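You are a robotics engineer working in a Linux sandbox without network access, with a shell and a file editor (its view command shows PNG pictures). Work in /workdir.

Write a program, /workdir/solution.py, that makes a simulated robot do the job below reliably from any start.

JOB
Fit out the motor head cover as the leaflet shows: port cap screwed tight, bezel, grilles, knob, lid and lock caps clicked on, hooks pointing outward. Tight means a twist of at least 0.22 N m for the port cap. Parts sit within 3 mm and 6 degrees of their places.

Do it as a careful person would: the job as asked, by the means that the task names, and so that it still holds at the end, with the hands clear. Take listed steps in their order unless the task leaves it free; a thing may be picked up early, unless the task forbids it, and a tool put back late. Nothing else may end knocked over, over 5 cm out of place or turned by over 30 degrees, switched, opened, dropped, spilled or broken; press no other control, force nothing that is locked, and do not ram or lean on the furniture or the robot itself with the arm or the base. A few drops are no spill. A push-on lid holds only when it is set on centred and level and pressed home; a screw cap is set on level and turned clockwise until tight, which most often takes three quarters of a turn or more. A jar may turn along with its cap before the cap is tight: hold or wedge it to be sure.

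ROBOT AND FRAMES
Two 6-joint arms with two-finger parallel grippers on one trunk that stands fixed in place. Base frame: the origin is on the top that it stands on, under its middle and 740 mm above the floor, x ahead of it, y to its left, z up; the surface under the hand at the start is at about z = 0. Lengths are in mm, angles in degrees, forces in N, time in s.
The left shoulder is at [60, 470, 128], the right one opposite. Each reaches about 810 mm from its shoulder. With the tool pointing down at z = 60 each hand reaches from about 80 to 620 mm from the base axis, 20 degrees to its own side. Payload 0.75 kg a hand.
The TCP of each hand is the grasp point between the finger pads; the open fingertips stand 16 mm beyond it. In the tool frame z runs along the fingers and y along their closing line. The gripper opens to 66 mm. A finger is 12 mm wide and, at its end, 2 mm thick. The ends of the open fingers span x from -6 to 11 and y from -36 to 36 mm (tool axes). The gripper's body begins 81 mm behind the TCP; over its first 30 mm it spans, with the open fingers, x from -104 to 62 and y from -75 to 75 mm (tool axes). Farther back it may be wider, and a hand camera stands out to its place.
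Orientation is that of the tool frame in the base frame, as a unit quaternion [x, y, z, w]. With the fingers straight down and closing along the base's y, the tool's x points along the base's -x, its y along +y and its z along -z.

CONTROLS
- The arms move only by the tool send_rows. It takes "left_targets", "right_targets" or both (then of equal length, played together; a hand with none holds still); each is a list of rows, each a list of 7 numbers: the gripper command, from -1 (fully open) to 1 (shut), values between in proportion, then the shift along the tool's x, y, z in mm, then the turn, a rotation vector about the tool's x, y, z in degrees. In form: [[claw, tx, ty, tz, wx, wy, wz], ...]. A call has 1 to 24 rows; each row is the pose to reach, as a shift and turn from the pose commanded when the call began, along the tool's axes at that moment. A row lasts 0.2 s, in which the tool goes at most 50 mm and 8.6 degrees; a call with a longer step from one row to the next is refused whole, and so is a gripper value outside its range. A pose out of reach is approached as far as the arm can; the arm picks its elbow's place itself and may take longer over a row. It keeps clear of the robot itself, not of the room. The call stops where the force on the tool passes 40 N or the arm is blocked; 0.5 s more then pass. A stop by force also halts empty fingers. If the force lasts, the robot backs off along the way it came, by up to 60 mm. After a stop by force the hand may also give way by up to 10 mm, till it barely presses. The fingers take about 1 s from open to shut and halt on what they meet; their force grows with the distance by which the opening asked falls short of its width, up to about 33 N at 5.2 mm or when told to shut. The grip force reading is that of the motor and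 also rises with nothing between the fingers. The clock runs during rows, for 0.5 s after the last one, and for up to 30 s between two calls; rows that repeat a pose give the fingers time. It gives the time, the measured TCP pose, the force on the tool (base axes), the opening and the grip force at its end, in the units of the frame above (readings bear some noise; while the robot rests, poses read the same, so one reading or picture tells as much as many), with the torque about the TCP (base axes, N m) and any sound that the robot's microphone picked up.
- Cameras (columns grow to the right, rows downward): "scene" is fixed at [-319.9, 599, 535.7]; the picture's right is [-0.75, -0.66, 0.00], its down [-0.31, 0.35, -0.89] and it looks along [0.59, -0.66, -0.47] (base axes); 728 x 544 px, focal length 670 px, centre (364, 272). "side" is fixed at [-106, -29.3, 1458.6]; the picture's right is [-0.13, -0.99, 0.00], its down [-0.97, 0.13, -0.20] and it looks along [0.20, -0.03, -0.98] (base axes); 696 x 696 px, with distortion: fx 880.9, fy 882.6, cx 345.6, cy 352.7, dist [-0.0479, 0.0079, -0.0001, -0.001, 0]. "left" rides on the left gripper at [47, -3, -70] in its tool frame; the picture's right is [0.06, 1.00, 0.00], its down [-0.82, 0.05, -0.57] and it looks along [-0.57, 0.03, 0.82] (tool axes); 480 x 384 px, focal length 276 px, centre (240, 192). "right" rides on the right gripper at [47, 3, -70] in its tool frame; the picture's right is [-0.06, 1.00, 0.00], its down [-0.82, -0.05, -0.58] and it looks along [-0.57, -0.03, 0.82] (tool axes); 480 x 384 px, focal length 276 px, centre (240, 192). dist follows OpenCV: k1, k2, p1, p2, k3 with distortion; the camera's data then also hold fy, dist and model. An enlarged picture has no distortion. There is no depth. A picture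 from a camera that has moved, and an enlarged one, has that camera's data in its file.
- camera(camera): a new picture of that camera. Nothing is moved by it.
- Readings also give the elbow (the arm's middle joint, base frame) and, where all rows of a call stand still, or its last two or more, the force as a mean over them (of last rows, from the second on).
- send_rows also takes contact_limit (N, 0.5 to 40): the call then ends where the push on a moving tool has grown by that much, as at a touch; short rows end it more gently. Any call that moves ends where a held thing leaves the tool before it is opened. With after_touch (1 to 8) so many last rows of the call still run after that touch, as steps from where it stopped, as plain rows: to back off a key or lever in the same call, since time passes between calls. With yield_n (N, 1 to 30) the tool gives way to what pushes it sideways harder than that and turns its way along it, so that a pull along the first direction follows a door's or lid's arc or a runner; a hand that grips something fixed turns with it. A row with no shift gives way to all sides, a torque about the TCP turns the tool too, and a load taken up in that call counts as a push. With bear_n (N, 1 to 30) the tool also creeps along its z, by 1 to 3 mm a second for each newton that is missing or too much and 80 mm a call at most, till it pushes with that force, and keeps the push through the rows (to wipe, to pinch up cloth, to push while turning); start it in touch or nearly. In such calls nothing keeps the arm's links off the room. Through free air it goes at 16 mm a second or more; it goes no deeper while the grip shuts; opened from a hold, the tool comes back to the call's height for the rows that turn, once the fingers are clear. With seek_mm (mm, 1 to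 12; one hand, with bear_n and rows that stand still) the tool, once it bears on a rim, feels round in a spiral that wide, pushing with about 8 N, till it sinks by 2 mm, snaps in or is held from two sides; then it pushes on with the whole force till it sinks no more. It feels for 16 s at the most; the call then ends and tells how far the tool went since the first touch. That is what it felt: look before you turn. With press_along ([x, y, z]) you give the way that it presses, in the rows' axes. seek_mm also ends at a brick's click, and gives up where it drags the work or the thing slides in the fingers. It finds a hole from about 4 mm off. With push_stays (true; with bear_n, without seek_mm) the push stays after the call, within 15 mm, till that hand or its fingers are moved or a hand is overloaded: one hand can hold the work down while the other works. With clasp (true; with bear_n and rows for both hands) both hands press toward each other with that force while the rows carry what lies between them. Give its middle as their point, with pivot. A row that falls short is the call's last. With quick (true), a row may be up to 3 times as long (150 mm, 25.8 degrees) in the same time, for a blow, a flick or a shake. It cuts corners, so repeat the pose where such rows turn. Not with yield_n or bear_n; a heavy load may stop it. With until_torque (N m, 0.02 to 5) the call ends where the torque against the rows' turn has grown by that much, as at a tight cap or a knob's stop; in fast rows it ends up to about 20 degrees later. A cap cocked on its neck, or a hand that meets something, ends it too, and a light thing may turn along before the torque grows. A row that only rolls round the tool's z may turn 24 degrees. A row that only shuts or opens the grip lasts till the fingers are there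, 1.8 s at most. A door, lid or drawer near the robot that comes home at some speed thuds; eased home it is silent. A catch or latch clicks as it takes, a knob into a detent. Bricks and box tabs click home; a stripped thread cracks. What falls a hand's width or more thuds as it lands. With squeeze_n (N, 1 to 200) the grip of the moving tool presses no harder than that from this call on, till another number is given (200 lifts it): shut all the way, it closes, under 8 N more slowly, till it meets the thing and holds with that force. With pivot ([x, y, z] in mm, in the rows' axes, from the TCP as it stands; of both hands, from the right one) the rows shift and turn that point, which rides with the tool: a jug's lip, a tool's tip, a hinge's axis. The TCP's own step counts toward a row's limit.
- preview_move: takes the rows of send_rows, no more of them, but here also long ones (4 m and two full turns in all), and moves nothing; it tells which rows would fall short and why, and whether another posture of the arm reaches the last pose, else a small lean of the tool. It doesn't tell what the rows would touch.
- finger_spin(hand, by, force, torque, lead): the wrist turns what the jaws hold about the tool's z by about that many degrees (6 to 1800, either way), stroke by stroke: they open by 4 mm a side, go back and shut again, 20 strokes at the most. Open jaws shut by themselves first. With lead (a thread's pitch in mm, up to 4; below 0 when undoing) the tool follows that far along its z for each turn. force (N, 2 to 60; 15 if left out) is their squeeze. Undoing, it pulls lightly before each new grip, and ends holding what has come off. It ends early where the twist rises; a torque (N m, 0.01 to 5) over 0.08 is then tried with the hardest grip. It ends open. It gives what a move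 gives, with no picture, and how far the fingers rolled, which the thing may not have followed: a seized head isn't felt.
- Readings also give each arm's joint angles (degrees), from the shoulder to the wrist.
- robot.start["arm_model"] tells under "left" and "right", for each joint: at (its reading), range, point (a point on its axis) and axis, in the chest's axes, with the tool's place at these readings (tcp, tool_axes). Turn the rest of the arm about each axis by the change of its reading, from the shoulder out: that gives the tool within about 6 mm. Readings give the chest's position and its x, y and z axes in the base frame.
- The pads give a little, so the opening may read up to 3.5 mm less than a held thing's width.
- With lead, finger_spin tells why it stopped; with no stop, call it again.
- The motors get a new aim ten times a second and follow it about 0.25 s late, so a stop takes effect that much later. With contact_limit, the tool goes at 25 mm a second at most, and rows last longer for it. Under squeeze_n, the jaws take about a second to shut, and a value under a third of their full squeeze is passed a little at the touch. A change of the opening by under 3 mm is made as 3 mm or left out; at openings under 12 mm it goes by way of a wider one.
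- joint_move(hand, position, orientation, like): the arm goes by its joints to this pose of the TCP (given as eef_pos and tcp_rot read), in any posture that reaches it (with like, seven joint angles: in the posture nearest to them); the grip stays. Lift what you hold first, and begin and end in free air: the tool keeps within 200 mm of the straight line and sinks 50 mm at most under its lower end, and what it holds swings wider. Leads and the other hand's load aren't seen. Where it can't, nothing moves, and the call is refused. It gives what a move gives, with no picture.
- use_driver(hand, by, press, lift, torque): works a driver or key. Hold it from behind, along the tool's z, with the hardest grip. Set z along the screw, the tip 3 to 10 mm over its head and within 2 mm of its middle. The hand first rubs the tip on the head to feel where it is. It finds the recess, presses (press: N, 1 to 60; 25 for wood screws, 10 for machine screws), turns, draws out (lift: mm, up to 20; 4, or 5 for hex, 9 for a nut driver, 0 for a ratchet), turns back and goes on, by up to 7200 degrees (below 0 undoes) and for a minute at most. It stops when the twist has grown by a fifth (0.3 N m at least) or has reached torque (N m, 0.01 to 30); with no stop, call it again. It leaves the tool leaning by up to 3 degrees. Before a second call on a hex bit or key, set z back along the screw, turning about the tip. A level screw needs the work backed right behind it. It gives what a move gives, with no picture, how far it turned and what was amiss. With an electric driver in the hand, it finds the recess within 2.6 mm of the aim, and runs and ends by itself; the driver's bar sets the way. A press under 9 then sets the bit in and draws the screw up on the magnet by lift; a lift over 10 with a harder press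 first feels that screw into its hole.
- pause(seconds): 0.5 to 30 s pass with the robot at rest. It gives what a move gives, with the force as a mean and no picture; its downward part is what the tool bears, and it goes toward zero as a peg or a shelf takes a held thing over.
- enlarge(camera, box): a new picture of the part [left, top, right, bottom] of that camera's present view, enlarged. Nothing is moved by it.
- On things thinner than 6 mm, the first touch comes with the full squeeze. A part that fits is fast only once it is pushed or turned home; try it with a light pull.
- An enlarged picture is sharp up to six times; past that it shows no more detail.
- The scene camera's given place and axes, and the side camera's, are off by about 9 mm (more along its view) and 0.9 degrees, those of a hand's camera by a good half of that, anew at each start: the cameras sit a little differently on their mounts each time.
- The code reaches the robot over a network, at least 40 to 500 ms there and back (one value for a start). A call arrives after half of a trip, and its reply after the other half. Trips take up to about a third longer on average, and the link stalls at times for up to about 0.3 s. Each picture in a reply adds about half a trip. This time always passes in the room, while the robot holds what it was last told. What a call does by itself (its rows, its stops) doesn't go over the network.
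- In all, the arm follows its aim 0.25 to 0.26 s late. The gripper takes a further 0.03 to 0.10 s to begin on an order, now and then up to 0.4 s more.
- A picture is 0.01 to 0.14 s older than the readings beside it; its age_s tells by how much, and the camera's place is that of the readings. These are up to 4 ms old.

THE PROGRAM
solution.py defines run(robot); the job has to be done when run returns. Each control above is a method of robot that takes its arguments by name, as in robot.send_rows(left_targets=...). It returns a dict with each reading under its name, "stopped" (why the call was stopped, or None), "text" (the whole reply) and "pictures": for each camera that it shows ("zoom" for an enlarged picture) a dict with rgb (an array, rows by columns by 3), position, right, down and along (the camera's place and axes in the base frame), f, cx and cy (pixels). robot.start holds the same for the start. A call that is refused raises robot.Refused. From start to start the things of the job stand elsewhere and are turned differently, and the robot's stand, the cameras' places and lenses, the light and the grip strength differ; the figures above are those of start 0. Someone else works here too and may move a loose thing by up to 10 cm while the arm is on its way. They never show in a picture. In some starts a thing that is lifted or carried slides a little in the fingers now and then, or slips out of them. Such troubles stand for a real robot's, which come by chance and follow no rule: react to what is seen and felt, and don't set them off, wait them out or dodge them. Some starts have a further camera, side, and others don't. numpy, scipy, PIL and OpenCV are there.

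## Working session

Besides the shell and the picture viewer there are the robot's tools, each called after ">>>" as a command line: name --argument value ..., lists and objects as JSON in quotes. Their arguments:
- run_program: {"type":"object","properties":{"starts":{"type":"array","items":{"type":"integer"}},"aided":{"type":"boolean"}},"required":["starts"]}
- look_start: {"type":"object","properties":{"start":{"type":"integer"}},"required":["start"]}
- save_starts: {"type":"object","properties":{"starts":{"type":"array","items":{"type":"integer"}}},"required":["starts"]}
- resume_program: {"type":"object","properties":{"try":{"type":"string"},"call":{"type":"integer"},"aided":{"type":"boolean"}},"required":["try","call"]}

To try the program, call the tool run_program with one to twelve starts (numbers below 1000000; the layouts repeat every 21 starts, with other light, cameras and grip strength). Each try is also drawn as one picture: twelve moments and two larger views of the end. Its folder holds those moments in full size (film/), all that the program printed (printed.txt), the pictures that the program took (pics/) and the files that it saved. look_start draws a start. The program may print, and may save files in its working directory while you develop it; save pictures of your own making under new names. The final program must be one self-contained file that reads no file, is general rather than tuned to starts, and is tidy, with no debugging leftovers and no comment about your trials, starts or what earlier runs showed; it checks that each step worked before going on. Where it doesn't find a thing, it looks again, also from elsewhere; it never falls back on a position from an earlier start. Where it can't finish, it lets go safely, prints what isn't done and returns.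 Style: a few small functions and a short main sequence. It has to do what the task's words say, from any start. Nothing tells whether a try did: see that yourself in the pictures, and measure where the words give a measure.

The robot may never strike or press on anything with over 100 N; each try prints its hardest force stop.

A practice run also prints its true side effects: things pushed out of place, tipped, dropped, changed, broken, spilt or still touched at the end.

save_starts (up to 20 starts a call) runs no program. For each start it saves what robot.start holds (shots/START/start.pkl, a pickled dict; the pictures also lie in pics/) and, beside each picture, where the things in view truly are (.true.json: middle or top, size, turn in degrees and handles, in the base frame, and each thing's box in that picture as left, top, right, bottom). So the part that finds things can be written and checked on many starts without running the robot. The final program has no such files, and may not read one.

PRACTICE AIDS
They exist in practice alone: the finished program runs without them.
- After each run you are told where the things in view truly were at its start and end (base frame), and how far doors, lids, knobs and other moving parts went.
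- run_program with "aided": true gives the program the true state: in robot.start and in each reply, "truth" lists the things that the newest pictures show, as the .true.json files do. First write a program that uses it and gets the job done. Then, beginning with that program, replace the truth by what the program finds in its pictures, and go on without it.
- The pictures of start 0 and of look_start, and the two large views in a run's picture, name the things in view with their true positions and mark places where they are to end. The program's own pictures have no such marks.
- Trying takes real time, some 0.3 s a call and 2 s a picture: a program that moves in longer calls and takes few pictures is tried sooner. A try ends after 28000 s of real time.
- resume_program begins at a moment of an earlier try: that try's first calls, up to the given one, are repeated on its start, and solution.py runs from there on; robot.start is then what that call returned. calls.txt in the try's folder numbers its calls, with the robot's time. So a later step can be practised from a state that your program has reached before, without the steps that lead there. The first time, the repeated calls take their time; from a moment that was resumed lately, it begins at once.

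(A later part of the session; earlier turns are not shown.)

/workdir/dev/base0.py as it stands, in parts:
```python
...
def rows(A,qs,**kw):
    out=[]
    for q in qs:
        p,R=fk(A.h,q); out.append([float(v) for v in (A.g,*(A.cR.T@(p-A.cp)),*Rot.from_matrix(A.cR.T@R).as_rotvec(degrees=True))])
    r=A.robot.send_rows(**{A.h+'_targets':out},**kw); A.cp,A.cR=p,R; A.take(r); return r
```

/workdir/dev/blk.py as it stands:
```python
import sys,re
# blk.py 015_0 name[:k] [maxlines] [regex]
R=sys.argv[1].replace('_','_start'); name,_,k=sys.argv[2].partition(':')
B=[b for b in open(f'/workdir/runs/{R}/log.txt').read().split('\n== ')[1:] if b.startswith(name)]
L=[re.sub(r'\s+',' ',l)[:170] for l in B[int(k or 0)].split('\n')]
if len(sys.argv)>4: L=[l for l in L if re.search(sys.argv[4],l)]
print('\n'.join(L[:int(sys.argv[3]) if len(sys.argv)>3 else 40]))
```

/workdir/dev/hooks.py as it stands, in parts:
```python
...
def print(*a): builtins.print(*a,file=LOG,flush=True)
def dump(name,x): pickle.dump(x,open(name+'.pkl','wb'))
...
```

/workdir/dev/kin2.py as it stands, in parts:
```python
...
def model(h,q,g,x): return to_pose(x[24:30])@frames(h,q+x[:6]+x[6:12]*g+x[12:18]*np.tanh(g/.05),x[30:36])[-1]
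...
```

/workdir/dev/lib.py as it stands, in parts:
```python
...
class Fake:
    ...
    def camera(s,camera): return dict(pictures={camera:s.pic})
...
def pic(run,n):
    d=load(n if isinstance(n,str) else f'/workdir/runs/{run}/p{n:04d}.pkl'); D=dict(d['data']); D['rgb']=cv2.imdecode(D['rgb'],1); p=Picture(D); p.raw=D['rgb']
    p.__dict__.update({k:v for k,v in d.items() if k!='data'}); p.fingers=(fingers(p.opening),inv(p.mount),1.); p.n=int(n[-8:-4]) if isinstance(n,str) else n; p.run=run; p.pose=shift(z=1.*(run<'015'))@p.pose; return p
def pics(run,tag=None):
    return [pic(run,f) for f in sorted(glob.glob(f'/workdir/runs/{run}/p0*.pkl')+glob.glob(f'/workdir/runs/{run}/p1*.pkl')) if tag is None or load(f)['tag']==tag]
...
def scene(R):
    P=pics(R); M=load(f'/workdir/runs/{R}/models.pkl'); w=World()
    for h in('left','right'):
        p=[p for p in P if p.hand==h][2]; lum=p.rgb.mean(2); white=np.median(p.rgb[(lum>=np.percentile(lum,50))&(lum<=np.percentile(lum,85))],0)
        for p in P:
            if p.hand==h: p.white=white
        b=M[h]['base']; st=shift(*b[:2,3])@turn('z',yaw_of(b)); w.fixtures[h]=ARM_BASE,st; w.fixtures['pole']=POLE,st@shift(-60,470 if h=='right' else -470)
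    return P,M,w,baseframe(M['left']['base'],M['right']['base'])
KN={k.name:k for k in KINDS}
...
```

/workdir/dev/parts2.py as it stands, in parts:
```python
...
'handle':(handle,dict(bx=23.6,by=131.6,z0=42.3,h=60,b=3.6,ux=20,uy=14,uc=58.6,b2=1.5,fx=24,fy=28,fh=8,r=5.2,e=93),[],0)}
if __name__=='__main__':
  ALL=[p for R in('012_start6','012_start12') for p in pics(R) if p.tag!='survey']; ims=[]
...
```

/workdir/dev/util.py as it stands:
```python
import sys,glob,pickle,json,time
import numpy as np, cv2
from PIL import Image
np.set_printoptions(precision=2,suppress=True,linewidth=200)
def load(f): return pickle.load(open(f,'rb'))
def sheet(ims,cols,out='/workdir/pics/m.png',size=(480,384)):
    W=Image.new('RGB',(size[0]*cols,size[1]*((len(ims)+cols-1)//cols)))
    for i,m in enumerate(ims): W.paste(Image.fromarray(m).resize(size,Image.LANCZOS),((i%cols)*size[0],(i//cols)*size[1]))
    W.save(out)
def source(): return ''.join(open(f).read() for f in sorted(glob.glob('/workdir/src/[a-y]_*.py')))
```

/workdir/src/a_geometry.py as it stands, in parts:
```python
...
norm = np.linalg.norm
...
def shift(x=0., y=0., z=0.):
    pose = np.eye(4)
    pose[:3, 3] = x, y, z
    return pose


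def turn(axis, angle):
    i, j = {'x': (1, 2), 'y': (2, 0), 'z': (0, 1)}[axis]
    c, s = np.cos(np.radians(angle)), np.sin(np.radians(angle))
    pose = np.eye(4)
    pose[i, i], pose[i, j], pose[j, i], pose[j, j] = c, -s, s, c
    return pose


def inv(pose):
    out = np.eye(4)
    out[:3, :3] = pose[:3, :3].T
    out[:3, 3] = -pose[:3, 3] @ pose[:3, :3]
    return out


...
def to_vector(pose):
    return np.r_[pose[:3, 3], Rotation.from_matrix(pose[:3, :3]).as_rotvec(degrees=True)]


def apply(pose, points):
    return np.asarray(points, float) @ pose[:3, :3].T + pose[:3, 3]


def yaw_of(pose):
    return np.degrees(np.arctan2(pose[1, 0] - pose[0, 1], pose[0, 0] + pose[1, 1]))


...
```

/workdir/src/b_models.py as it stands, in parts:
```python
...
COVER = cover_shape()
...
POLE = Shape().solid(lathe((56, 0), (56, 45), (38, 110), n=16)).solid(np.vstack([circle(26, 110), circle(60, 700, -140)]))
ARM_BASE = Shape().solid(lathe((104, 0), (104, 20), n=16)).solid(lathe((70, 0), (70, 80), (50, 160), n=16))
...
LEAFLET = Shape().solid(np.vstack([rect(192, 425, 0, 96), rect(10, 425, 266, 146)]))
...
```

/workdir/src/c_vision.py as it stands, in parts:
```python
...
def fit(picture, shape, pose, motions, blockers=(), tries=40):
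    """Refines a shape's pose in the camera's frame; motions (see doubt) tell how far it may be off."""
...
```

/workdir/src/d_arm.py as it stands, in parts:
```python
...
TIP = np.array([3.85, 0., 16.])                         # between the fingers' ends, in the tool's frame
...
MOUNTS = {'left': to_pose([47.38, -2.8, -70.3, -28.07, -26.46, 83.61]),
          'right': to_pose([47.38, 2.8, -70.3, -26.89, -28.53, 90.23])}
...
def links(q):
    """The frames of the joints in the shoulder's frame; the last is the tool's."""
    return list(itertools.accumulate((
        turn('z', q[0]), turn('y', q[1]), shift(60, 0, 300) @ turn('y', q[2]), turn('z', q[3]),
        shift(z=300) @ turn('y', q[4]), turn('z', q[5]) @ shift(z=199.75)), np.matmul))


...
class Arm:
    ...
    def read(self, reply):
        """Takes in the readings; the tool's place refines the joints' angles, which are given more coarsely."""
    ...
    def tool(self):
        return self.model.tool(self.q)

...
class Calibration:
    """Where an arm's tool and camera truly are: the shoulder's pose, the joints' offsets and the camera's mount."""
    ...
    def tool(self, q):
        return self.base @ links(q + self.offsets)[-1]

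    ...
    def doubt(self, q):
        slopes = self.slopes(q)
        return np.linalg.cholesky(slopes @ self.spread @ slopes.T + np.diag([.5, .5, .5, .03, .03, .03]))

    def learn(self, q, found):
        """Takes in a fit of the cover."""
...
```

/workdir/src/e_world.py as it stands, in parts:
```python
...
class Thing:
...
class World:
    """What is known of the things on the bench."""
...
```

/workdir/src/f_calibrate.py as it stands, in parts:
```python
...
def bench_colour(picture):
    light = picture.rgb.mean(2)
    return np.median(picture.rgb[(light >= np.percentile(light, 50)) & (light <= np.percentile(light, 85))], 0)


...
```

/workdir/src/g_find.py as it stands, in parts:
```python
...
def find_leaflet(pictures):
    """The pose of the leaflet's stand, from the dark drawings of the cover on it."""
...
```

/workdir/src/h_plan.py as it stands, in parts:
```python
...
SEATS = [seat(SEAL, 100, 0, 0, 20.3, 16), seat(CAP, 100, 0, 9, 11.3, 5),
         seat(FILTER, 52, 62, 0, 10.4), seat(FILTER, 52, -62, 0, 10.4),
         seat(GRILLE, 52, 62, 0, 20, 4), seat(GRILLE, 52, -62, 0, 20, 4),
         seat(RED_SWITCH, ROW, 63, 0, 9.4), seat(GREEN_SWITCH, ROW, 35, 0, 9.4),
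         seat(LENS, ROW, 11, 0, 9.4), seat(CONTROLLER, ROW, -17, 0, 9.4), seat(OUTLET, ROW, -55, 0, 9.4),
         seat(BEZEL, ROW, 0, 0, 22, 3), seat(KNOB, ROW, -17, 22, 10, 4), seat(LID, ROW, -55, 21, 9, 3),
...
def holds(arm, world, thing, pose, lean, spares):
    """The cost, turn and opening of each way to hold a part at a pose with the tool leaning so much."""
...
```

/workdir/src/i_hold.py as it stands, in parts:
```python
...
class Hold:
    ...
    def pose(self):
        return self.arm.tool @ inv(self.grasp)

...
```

```bash
cd /workdir/dev && python3 - <<'E'
from lib import *
import re
for s in 0,16:
    L=[[float(x) for x in re.findall(r'-?[\d.]+(?:e-?\d+)?',l)] for l in open(f'../runs/018_start{s}/log.txt') if 'cover' not in l]
    L=np.array([l for l in L if len(l)==14]); print('q-ik',L[:,2:8].std(0),'cam-q',L[:,8:].mean(0),L[:,8:].std(0),'pitch',L[:,[9,10,12]].sum(1).std(),L[:,[3,4,6]].sum(1).std())
print(load(sorted(glob.glob('../runs/018_start0/p0*.pkl'))[5])['data']['right'].tolist())
for R in '018_start0','018_start16':
    M=load(f'../runs/{R}/models.pkl'); OUT={}
    for h in M:
        m=Calibration(np.eye(4),np.eye(4)); m.__dict__.update(M[h]); rows=[]
        for p in pics(R,'low'):
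            if p.hand!=h: continue
            at=np.r_[apply(m.tool(p.q),TIP)[:2],66]
            F=fit(p,COVER,inv(p.pose),doubt([3,3,3,.7,.7,.7],shift(*at)),[p.fingers],80); rows.append((p,F,at,apply(p.pose@F.pose,at)-at))
        for p,F,at,e in rows: m.learn(p.q,F)
        print(R,h)
        for p,F,at,e in rows[:11]: print('  ',at[:2].round(),'%.2f'%F.score,F.count,e,'after',apply(m.camera(p.q)@F.pose,at)-at,to_vector(m.camera(p.q)@F.pose)[3:])
        OUT[h]=m.__dict__
    pickle.dump(OUT,open(f'../runs/{R}/all.pkl','wb'))
E
```

```text
q-ik [0.03 0.04 0.07 0.07 0.07 0.06] cam-q [ 0.    0.05 -0.09  0.02 -0.02  0.05] [0.04 0.04 0.1  0.06 0.06 0.03] pitch 0.033406170421379076 0.038514066694304475
q-ik [0.02 0.05 0.09 0.05 0.08 0.06] cam-q [ 0.01 -0.11  0.22 -0.04 -0.15  0.05] [0.04 0.06 0.13 0.05 0.13 0.05] pitch 0.0704560377429633 0.04398930746894787
[-0.0333, 0.9992, -0.023]
018_start0 left
   [50. 62.] 0.62 500 [-0.15  0.21  0.24] after [-0.16  0.22  0.27] [0.12 0.14 0.13]
   [ -0. 107.] 0.56 354 [ 0.02 -0.37 -0.5 ] after [ 0.02 -0.33 -0.42] [-0.12  0.03 -0.05]
   [-73.  55.] 0.67 500 [0.21 0.34 0.05] after [0.18 0.37 0.06] [ 0.03 -0.06 -0.1 ]
   [-69. -55.] 0.73 347 [-0.02 -0.03  0.21] after [-0.06 -0.02  0.09] [ 0.03 -0.06  0.01]
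   [-69. -56.] 0.73 346 [0.11 0.03 0.19] after [0.07 0.04 0.06] [ 0.   -0.07  0.04]
   [0. 3.] 0.69 367 [0.15 0.23 0.16] after [0.14 0.25 0.1 ] [-0.01  0.01  0.02]
   [-74. -57.] 0.73 335 [ 0.09 -0.04  0.09] after [ 0.06 -0.03 -0.04] [-0.04 -0.07 -0.01]
   [-75.  57.] 0.68 500 [-0.07  0.14  0.16] after [-0.09  0.18  0.17] [ 0.05 -0.1  -0.07]
   [ -1. 111.] 0.55 500 [-0.15 -0.28 -0.68] after [-0.15 -0.24 -0.6 ] [-0.09  0.04 -0.03]
   [ -0. 111.] 0.55 500 [ 0.26 -0.5  -0.4 ] after [ 0.25 -0.46 -0.32] [-0.21 -0.01 -0.05]
   [51. 62.] 0.62 500 [-0.01  0.38  0.25] after [-0.02  0.39  0.28] [0.1  0.13 0.09]
018_start0 right
   [100.   2.] 0.70 347 [-0.09 -0.16 -0.51] after [ 0.   -0.08 -0.06] [0.03 0.3  0.03]
   [101.   1.] 0.70 347 [-0.26 -0.08 -0.49] after [-0.17 -0.01 -0.03] [0.03 0.19 0.03]
   [51. 62.] 0.78 321 [ 0.01  0.   -0.42] after [ 0.05 -0.01 -0.  ] [-0.21  0.21  0.07]
   [ -1. 109.] 0.71 367 [-0.05  0.21 -0.55] after [-0.03  0.13 -0.17] [-0.06  0.08  0.11]
   [-71.  56.] 0.79 362 [-0.18  0.42 -0.15] after [-0.1   0.21  0.02] [-0.02  0.01 -0.19]
   [-71. -53.] 0.70 500 [-0.15  0.13 -0.07] after [ 0.03 -0.09 -0.05] [-0.03 -0.31  0.02]
   [-72. -54.] 0.70 500 [-0.14  0.33  0.02] after [0.04 0.09 0.04] [ 0.02 -0.25  0.02]
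   [  -1. -107.] 0.63 500 [-0.08 -0.08 -0.09] after [ 0.1  -0.18  0.01] [ 0.   -0.11 -0.01]
   [ 50. -62.] 0.68 500 [-0.07 -0.22 -0.51] after [ 0.06 -0.24 -0.24] [ 0.09 -0.01 -0.05]
   [-1. -1.] 0.67 452 [ 0.05  0.01 -0.38] after [ 0.15 -0.1  -0.14] [ 0.09 -0.08 -0.01]
   [ 52. -58.] 0.64 500 [ 0.03 -0.19 -0.22] after [ 0.17 -0.2   0.06] [ 0.08  0.05 -0.07]
018_start16 left
   [100.   1.] 0.65 261 [-0.33 -0.28 -0.19] after [-0.09 -0.05 -0.22] [-0.06  0.08 -0.03]
   [100.   0.] 0.65 251 [-0.12 -0.32  0.24] after [ 0.12 -0.09  0.21] [-0.11 -0.04 -0.09]
   [52. 61.] 0.61 500 [-0.14 -0.06  0.12] after [-0.04  0.06  0.15] [-0.02  0.1   0.02]
   [  1. 109.] 0.60 500 [-0.15 -0.39 -0.52] after [-0.16 -0.32 -0.44] [-0.04 -0.01 -0.01]
   [-74.  55.] 0.63 500 [0.07 0.24 0.11] after [0.12 0.17 0.14] [ 0.14 -0.16 -0.14]
   [-73. -55.] 0.68 311 [-0.13  0.43 -0.01] after [ 0.1   0.33 -0.06] [-0.02  0.05  0.06]
   [-73. -54.] 0.68 318 [ 0.05 -0.19  1.12] after [ 0.27 -0.29  1.06] [-0.16  0.04  0.06]
   [1. 0.] 0.71 398 [-0.01  0.15  0.06] after [0.16 0.17 0.03] [-0.03 -0.12  0.06]
   [-72. -56.] 0.68 316 [-0.31  0.2  -0.55] after [-0.08  0.1  -0.61] [-0.06  0.06  0.12]
   [-72.  53.] 0.64 500 [-0.16  0.82  0.21] after [-0.11  0.76  0.24] [ 0.24 -0.23 -0.11]
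   [  1. 110.] 0.58 500 [ 0.07 -0.14 -0.6 ] after [ 0.06 -0.07 -0.52] [-0.05 -0.01 -0.  ]
018_start16 right
   [102.  -2.] 0.58 328 [ 0.47 -0.08  0.24] after [ 0.52 -0.03  0.66] [-0.   -0.29  0.11]
   [100.   1.] 0.57 331 [ 0.13 -0.5   0.18] after [ 0.17 -0.46  0.61] [-0.03 -0.26  0.15]
   [51. 64.] 0.72 314 [ 0.47  0.14 -0.6 ] after [ 0.48  0.13 -0.1 ] [-0.19  0.3   0.02]
   [ -2. 110.] 0.66 312 [-0.01  0.14 -0.97] after [-0.02  0.11 -0.38] [-0.57 -0.09 -0.17]
   [-72.  54.] 0.77 364 [-0.07 -0.47 -0.5 ] after [-0.04 -0.43  0.1 ] [-0.2  -0.32 -0.05]
   [-72. -56.] 0.65 500 [-0.17 -0.2  -0.19] after [-0.03 -0.08  0.18] [-0.02 -0.38  0.05]
   [-73. -57.] 0.64 500 [-0.22  0.03 -0.61] after [-0.08  0.15 -0.24] [ 0.07 -0.31  0.01]
   [   0. -110.] 0.58 500 [-0.07  0.1  -0.31] after [ 0.15  0.24 -0.05] [ 0.11 -0.01 -0.02]
   [ 51. -63.] 0.60 500 [-0.19 -0.17 -0.37] after [-0.05 -0.05 -0.03] [ 0.07  0.04 -0.01]
   [-2. -1.] 0.61 420 [-0.12 -0.03 -0.53] after [-0.04  0.05 -0.08] [ 0.11 -0.01  0.02]
   [ 51. -64.] 0.58 500 [-1.03 -0.97 -0.58] after [-0.87 -0.83 -0.23] [-0.17  0.21  0.  ]
```

```bash
cd /workdir/dev && python3 - <<'E'
from lib import *
for h in('left','right'):
  V=[]
  for s in range(40):
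    f=Fake(s); a=Arm(f,h); r=f.start; T=np.r_[np.c_[Rotation.from_quat(r[h+'_tcp_rot']).as_matrix(),r[h+'_eef_pos']],[[0,0,0,1]]]
    V.append(np.r_[to_vector(inv(T)@a.view.pose@inv(MOUNTS[h])),to_vector(inv(a.tool)@a.view.pose@inv(MOUNTS[h]))])
  V=np.array(V); print(h,V.mean(0),V.std(0)); print(V[[0,16,37]])
E
grep -v cover ../runs/018_start16/log.txt | head -30 | cut -c1-120 | awk 'NR%2'
```

```text
left [-0.    0.01  0.09  0.   -0.   -0.   -0.    0.01  0.09  0.01 -0.06  0.  ] [0.3  0.3  0.15 0.07 0.06 0.07 0.3  0.3  0.15 0.07 0.06 0.06]
[[-0.18 -0.01  0.12 -0.02  0.03  0.09 -0.18 -0.01  0.12 -0.02  0.02  0.02]
 [ 0.09  0.04  0.25  0.04  0.04 -0.05  0.09  0.04  0.25  0.1  -0.08 -0.04]
 [-0.04 -0.23  0.36  0.1   0.18  0.07 -0.04 -0.23  0.36  0.14  0.1   0.08]]
right [-0.03  0.02 -0.11  0.    0.    0.   -0.03  0.02 -0.11 -0.04 -0.08  0.05] [0.45 0.4  0.17 0.08 0.07 0.07 0.45 0.4  0.17 0.07 0.05 0.06]
[[-0.49  0.63 -0.16 -0.04  0.05  0.08 -0.49  0.63 -0.17 -0.1  -0.09  0.04]
 [ 0.32  0.05  0.07  0.1   0.06  0.03  0.32  0.05  0.07  0.06 -0.04  0.02]
 [-0.05  0.13  0.1   0.09  0.14 -0.04 -0.05  0.13  0.1   0.03  0.1   0.1 ]]
100 0 [-0.01  0.04 -0.1   0.04  0.09 -0.03] [ 0.   -0.14  0.32 -0.13 -0.28  0.08]
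0 110 [ 0.01  0.04 -0.07 -0.03  0.08 -0.03] [-0.04 -0.1   0.25 -0.03 -0.26 -0.02]
-72 -55 [ 0.01  0.11 -0.21 -0.03  0.18  0.07] [-0.   -0.23  0.49 -0.07 -0.37  0.02]
-72 -55 [ 0.04  0.05 -0.09 -0.11  0.08  0.11] [-0.04 -0.22  0.49 -0.01 -0.4   0.01]
0 110 [-0.02  0.07 -0.11  0.05  0.14  0.06] [ 0.02 -0.11  0.29 -0.1  -0.29  0.04]
100 0 [ 0.01  0.07 -0.14  0.    0.13  0.01] [-0.02 -0.13  0.28 -0.17 -0.22  0.04]
52 62 [-0.01 -0.01  0.03  0.03 -0.02 -0.02] [-0.02 -0.02  0.04  0.    0.06  0.03]
-72 55 [ 0.01  0.01 -0.02 -0.01  0.02 -0.08] [ 0.03 -0.06  0.14 -0.01 -0.03  0.07]
0 -110 [ 0.03  0.08 -0.12 -0.06  0.17 -0.04] [ 0.01 -0.09  0.09  0.03 -0.02  0.1 ]
0 0 [ 0.02  0.01 -0.02 -0.06  0.02 -0.07] [ 0.03 -0.07  0.15 -0.01 -0.07  0.11]
0 -110 [ 0.04  0.1  -0.15 -0.08  0.21  0.09] [ 0.09 -0.11  0.15 -0.02 -0.11  0.06]
-72 55 [-0.    0.05 -0.09  0.01  0.1  -0.04] [ 0.02 -0.09  0.13  0.02 -0.06  0.1 ]
52 62 [-0.01  0.13 -0.26  0.02  0.22 -0.06] [ 0.06 -0.06  0.14 -0.06 -0.09  0.08]
```

```bash
cd /workdir/dev && python3 - <<'E'
from lib import *
import re
for s in 0,16:
    R=f'018_start{s}'; M=load(f'../runs/{R}/all.pkl')
    L=[[float(x) for x in re.findall(r'-?[\d.]+(?:e-?\d+)?',l)] for l in open(f'../runs/{R}/log.txt') if 'cover' not in l]; L=[l for l in L if len(l)==14]
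    P=pics(R,'low'); Q=[P[0]]+[b for a,b in zip(P,P[1:]) if norm(a.pose[:3,3]-b.pose[:3,3])>20]; print(len(L),len(Q))
    for h in M:
        D=np.array([to_vector(inv(links(p.q)[-1])@links(p.q-np.array(l[8:]))[-1]) for p,l in zip(Q,L) if p.hand==h]); print(h,D.mean(0),D.std(0))
E
for s in 0 1 3 5 12 16; do grep -A0 -B1 SEAT ../runs/015_start$s/log.txt | grep -E "refit|SEAT" | paste - - | grep -E "filter|grille|switch|contr|outlet" | sed -E 's/.*refit [0-9.]+ \[ *([-0-9.]+) +([-0-9.]+).*SEAT (...).*/\3(\1,\2)/' | tr '\n' ' '; echo; done
```

```text
24 24
left [ 0.08 -0.34 -0.23 -0.02  0.05 -0.02] [0.21 0.12 0.15 0.02 0.03 0.02]
right [ 0.5   0.33  0.17  0.    0.09 -0.08] [0.12 0.15 0.16 0.03 0.02 0.04]
26 26
left [ 0.02  0.34 -0.15  0.02  0.12  0.  ] [0.15 0.14 0.18 0.03 0.02 0.03]
right [-0.11 -0.38 -0.08 -0.01 -0.02 -0.04] [0.18 0.19 0.16 0.04 0.04 0.04]
fil(-1.41,-1.26) fil(1.83,1.53) gri(0.99,0.63) gri(-1.82,-0.62) red(1.1,0.01) gre(0.77,1.08) con(0.37,-0.36) out(-1.52,0.25) 
fil(0.89,-1.2) fil(0.63,-1.33) gri(-0.84,1.71) gri(-0.06,1.67) red(0.84,-0.81) gre(0.89,0.02) con(-0.38,0.05) out(1.87,0.31) 
fil(-0.02,1.52) fil(-0.21,1.47) gri(0.36,-1.27) red(-0.81,-1.05) gre(-0.56,0.22) con(-0.32,-0.21) out(0.21,-0.43) 
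fil(0.15,1.09) gri(-0.21,-1.55) gri(0.73,1.71) red(-0.23,-0.03) gre(0.1,0.5) con(-0.56,-0.42) out(0.55,0.71) 
fil(0.66,0.59) fil(-0.08,-0.16) gri(-0.57,-0.71) gri(0.43,0.87) red(-0.32,0.46) gre(-0.23,-0.27) con(-0.11,-0.17) out(-0.34,-0.29) 
fil(-1.31,1.86) fil(-0.23,1.4) gri(1.07,-1.4) gri(0.7,-1.37) red(0.84,-0.23) gre(-0.72,0.16) con(0.38,-0.14) out(-0.13,0.19) 
```

```bash
cd /workdir
python3 - <<'E'
import glob,re
import numpy as np
for f in sorted(glob.glob('/workdir/runs/015*/log.txt')):
    for b in open(f).read().split('\n== ')[1:]:
        r=re.findall(r'\[(\d+)\] refit ([\d.]+) \[(.*)\]',b.split('ease')[0])
        if len(r)>=3:
            v=np.array(r[2][2].split(),float)
            if np.abs(v[:3]).max()>.5 or np.abs(v[3:]).max()>1.2 or float(r[2][1])>float(r[1][1])+.04 or float(r[1][1])<.33: print(f[23:25],b[:9],r[2][0],r[0][1],r[1][1],r[2][1],v)
E
python3 dev/blk.py 015_3 'lock' 40 'refit|lean|Trou'; cd dev; cat > t22.py <<'E'
from lib import *
def restore(R,n):
    R=R.replace('_','_start'); M=load(f'/workdir/runs/{R}/models.pkl'); p=pic(R,n); w=World(); arms=[Arm(Fake(int(R[9:])%21),h) for h in('left','right')]
    for a in arms:
        a.model.__dict__.update(M[a.hand]); b=a.model.base; st=shift(*b[:2,3])@turn('z',yaw_of(b)); w.fixtures[a.hand]=ARM_BASE,st; w.fixtures['pole']=POLE,st@shift(*-a.shoulder[:2,3])
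    w.things=[Thing(KN[k],T,f) for k,T,f in p.things]; S=pics(R,'survey')
    for q in S: q.white=bench_colour([x for x in S if x.hand==q.hand][2])
    w.fixtures['leaflet']=LEAFLET,find_leaflet([[q for q in S if q.hand==h][-1] for h in('left','right')]); w.pictures=S
    return arms,w,p
if __name__=='__main__':
  for R,k,tag in('015_5',11,'hand outlet'),('015_3',4,'seat filter'):
    n=pics(R.replace('_','_start'),tag)[-1].n; arms,w,p=restore(R,n); st=SEATS[k]
    for th in w.things:
        if th.kind is st.kind:
            for a in arms: print(R,th.pose[:3,3],a.hand,[(l,len(holds(a,w,th,th.pose,l,[22,15,9])),len(holds(a,w,th,st.pose,l,[8]))) for l in(0,10,20,30,40)])
E
python3 t22.py
```

```text
0/ filter ri 305 0.63 0.27 0.77 [-0.24  0.04 -3.47 -0.37 -3.64  0.25]
0/ lens left 470 0.43 0.46 0.52 [-0.36 -0.04  0.89 -0.05  1.16  0.22]
0/ handle le 732 0.64 0.26 0.70 [-0.01  0.04 -4.59  0.32  0.34  0.06]
0/ hook righ 878 0.38 0.19 0.47 [-0.36  0.16 -1.39  0.57 -1.42  0.33]
1/ handle le 768 0.69 0.61 0.64 [-0.77  0.04  0.64  0.54  0.4   0.04]
1/ hook righ 965 0.38 0.33 0.43 [-0.55  0.07  1.08  0.08 -0.51  0.03]
12 filter ri 320 0.54 0.38 0.64 [-0.1   0.03 -4.01 -0.02 -0.22  0.05]
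12 lens left 492 0.52 0.54 0.55 [-0.68 -0.06 -0.49  0.05  0.08 -0.06]
12 handle le 815 0.67 0.63 0.67 [-0.7  -0.01  0.64  0.4   0.26 -0.03]
12 lock cap  858 0.50 0.27 0.45 [ 0.05  0.11  0.11  0.68  2.76 -0.06]
12 hook righ 964 0.41 0.35 0.41 [-0.77  0.01  0.98  0.08 -0.4   0.1 ]
16 lens left 414 0.52 0.58 0.58 [-0.32 -0.03  0.56 -0.09  0.05 -0.07]
16 outlet le 558 0.60 0.15 0.58 [-0.06  0.01 -3.02 -0.12  1.19 -0.15]
16 handle le 705 0.75 0.65 0.68 [-1.12 -0.01  0.53  0.29  0.24  0.03]
16 hook righ 807 0.38 0.21 0.41 [ 0.15  0.01 -3.31  0.1   2.31 -0.14]
16 hook righ 850 0.37 0.19 0.40 [-0.26  0.02 -1.59  0.1  -1.72 -0.12]
3/ seal righ 111 0.66 0.48 0.56 [-0.18  0.1  -0.44 -2.4   2.95  1.45]
3/ filter le 215 0.47 0.55 0.57 [-0.59 -0.03  0.53  0.07  0.2   0.05]
3/ filter ri 252 0.52 0.61 0.63 [-0.31 -0.01  0.68  0.08  0.45  0.03]
3/ lens left 395 0.43 0.49 0.50 [-0.56  0.05  0.77 -0.17 -0.04  0.13]
3/ controlle 430 0.45 0.42 0.44 [-0.27 -0.03  0.53  0.08  0.29  0.06]
3/ bezel lef 495 0.54 0.46 0.49 [-0.17  0.04  0.55  0.64  0.33  0.03]
3/ handle le 601 0.61 0.40 0.51 [-0.89  0.03  2.07  0.03  1.51  0.12]
3/ lock cap  639 0.34 0.21 0.21 [-0.14 -0.13  0.05  0.16  0.46  0.43]
3/ hook righ 749 0.26 0.24 0.35 [-2.1  -0.11  1.99 -0.02  0.96 -0.33]
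5/ seal righ 110 0.41 0.45 0.48 [ 0.48 -0.03  0.17 -0.07 -0.71 -1.3 ]
5/ port cap  138 0.52 0.25 0.67 [-0.06 -0.04 -2.02 -0.29  0.55  1.49]
5/ grille ri 277 0.66 0.16 0.62 [ 0.01 -0.01 -4.07 -0.05  0.52  0.07]
5/ lens left 423 0.49 0.47 0.53 [-0.69  0.09  1.28  0.13 -0.07 -0.13]
5/ handle le 675 0.69 0.57 0.61 [-1.67  0.05  0.74  0.82 -0.05 -0.1 ]
5/ hook righ 793 0.42 0.44 0.46 [ 0.48  0.05 -0.51 -0.12  0.16 -0.3 ]
5/ hook righ 825 0.40 0.40 0.40 [-0.13 -0.02  0.65 -0.17 -0.5  -0.04]
lock cap right lean 30 42.064255236986256 t 502.3 743
 [636] refit 0.34 [-0.68 0.5 0.11 -0.52 -0.67 3.58]
 [639] refit 0.21 [ 0.04 -0.11 -0.06 0.05 0.2 0.01]
 [639] refit 0.21 [-0.14 -0.13 0.05 0.16 0.46 0.43]
 [660] refit 0.00 [-0. 0. 0. -0. 0. 0.]
 [660] refit 0.00 [-0. 0. 0. -0. 0. 0.]
 raise Trouble(f'the {self.thing.kind.name} does not sit in the fingers')
<run_path>.Trouble: the lock cap does not sit in the fingers
015_5 [118.72 289.42  -0.64] left [(0, 0, 2), (10, 0, 1), (20, 0, 1), (30, 0, 1), (40, 0, 1)]
015_5 [118.72 289.42  -0.64] right [(0, 0, 2), (10, 0, 2), (20, 0, 2), (30, 0, 2), (40, 0, 1)]
015_3 [ -29.85 -328.88    0.79] left [(0, 0, 2), (10, 0, 2), (20, 0, 2), (30, 0, 2), (40, 0, 1)]
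015_3 [ -29.85 -328.88    0.79] right [(0, 2, 0), (10, 2, 0), (20, 2, 0), (30, 2, 0), (40, 2, 0)]
015_3 [ -31.21 -238.15    1.22] left [(0, 0, 2), (10, 0, 2), (20, 0, 2), (30, 0, 2), (40, 0, 1)]
015_3 [ -31.21 -238.15    1.22] right [(0, 2, 0), (10, 2, 0), (20, 2, 0), (30, 4, 0), (40, 1, 0)]
```

```bash
cd /workdir && wc -l src/*.py dev/*.py | tail -50
```

```text
     7 dev/blk.py
     5 dev/build.py
    46 dev/bundle.py
    34 dev/bundle2.py
    53 dev/cover.py
    15 dev/covfit.py
    13 dev/ed.py
    26 dev/fingers.py
    31 dev/hooks.py
    14 dev/jid.py
    33 dev/kin.py
    30 dev/kin2.py
    44 dev/lib.py
    65 dev/parts.py
    57 dev/parts2.py
     9 dev/show.py
     8 dev/sm.py
    16 dev/t1.py
     9 dev/t10.py
    15 dev/t11.py
     7 dev/t12.py
     8 dev/t13.py
     5 dev/t14.py
     7 dev/t15.py
    11 dev/t16.py
     7 dev/t17.py
     8 dev/t18.py
    14 dev/t19.py
    23 dev/t2.py
    11 dev/t20.py
    13 dev/t21.py
    15 dev/t22.py
    21 dev/t3.py
    18 dev/t4.py
     3 dev/t5.py
    12 dev/t6.py
     8 dev/t7.py
    13 dev/t8.py
     6 dev/t9.py
    10 dev/util.py
    23 dev/x1.py
    43 dev/x2.py
    24 dev/x3.py
    76 dev/x4.py
    14 dev/x5.py
    50 dev/x6.py
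    16 dev/x7.py
    15 dev/x8.py
    16 dev/x9.py
  2353 total
```

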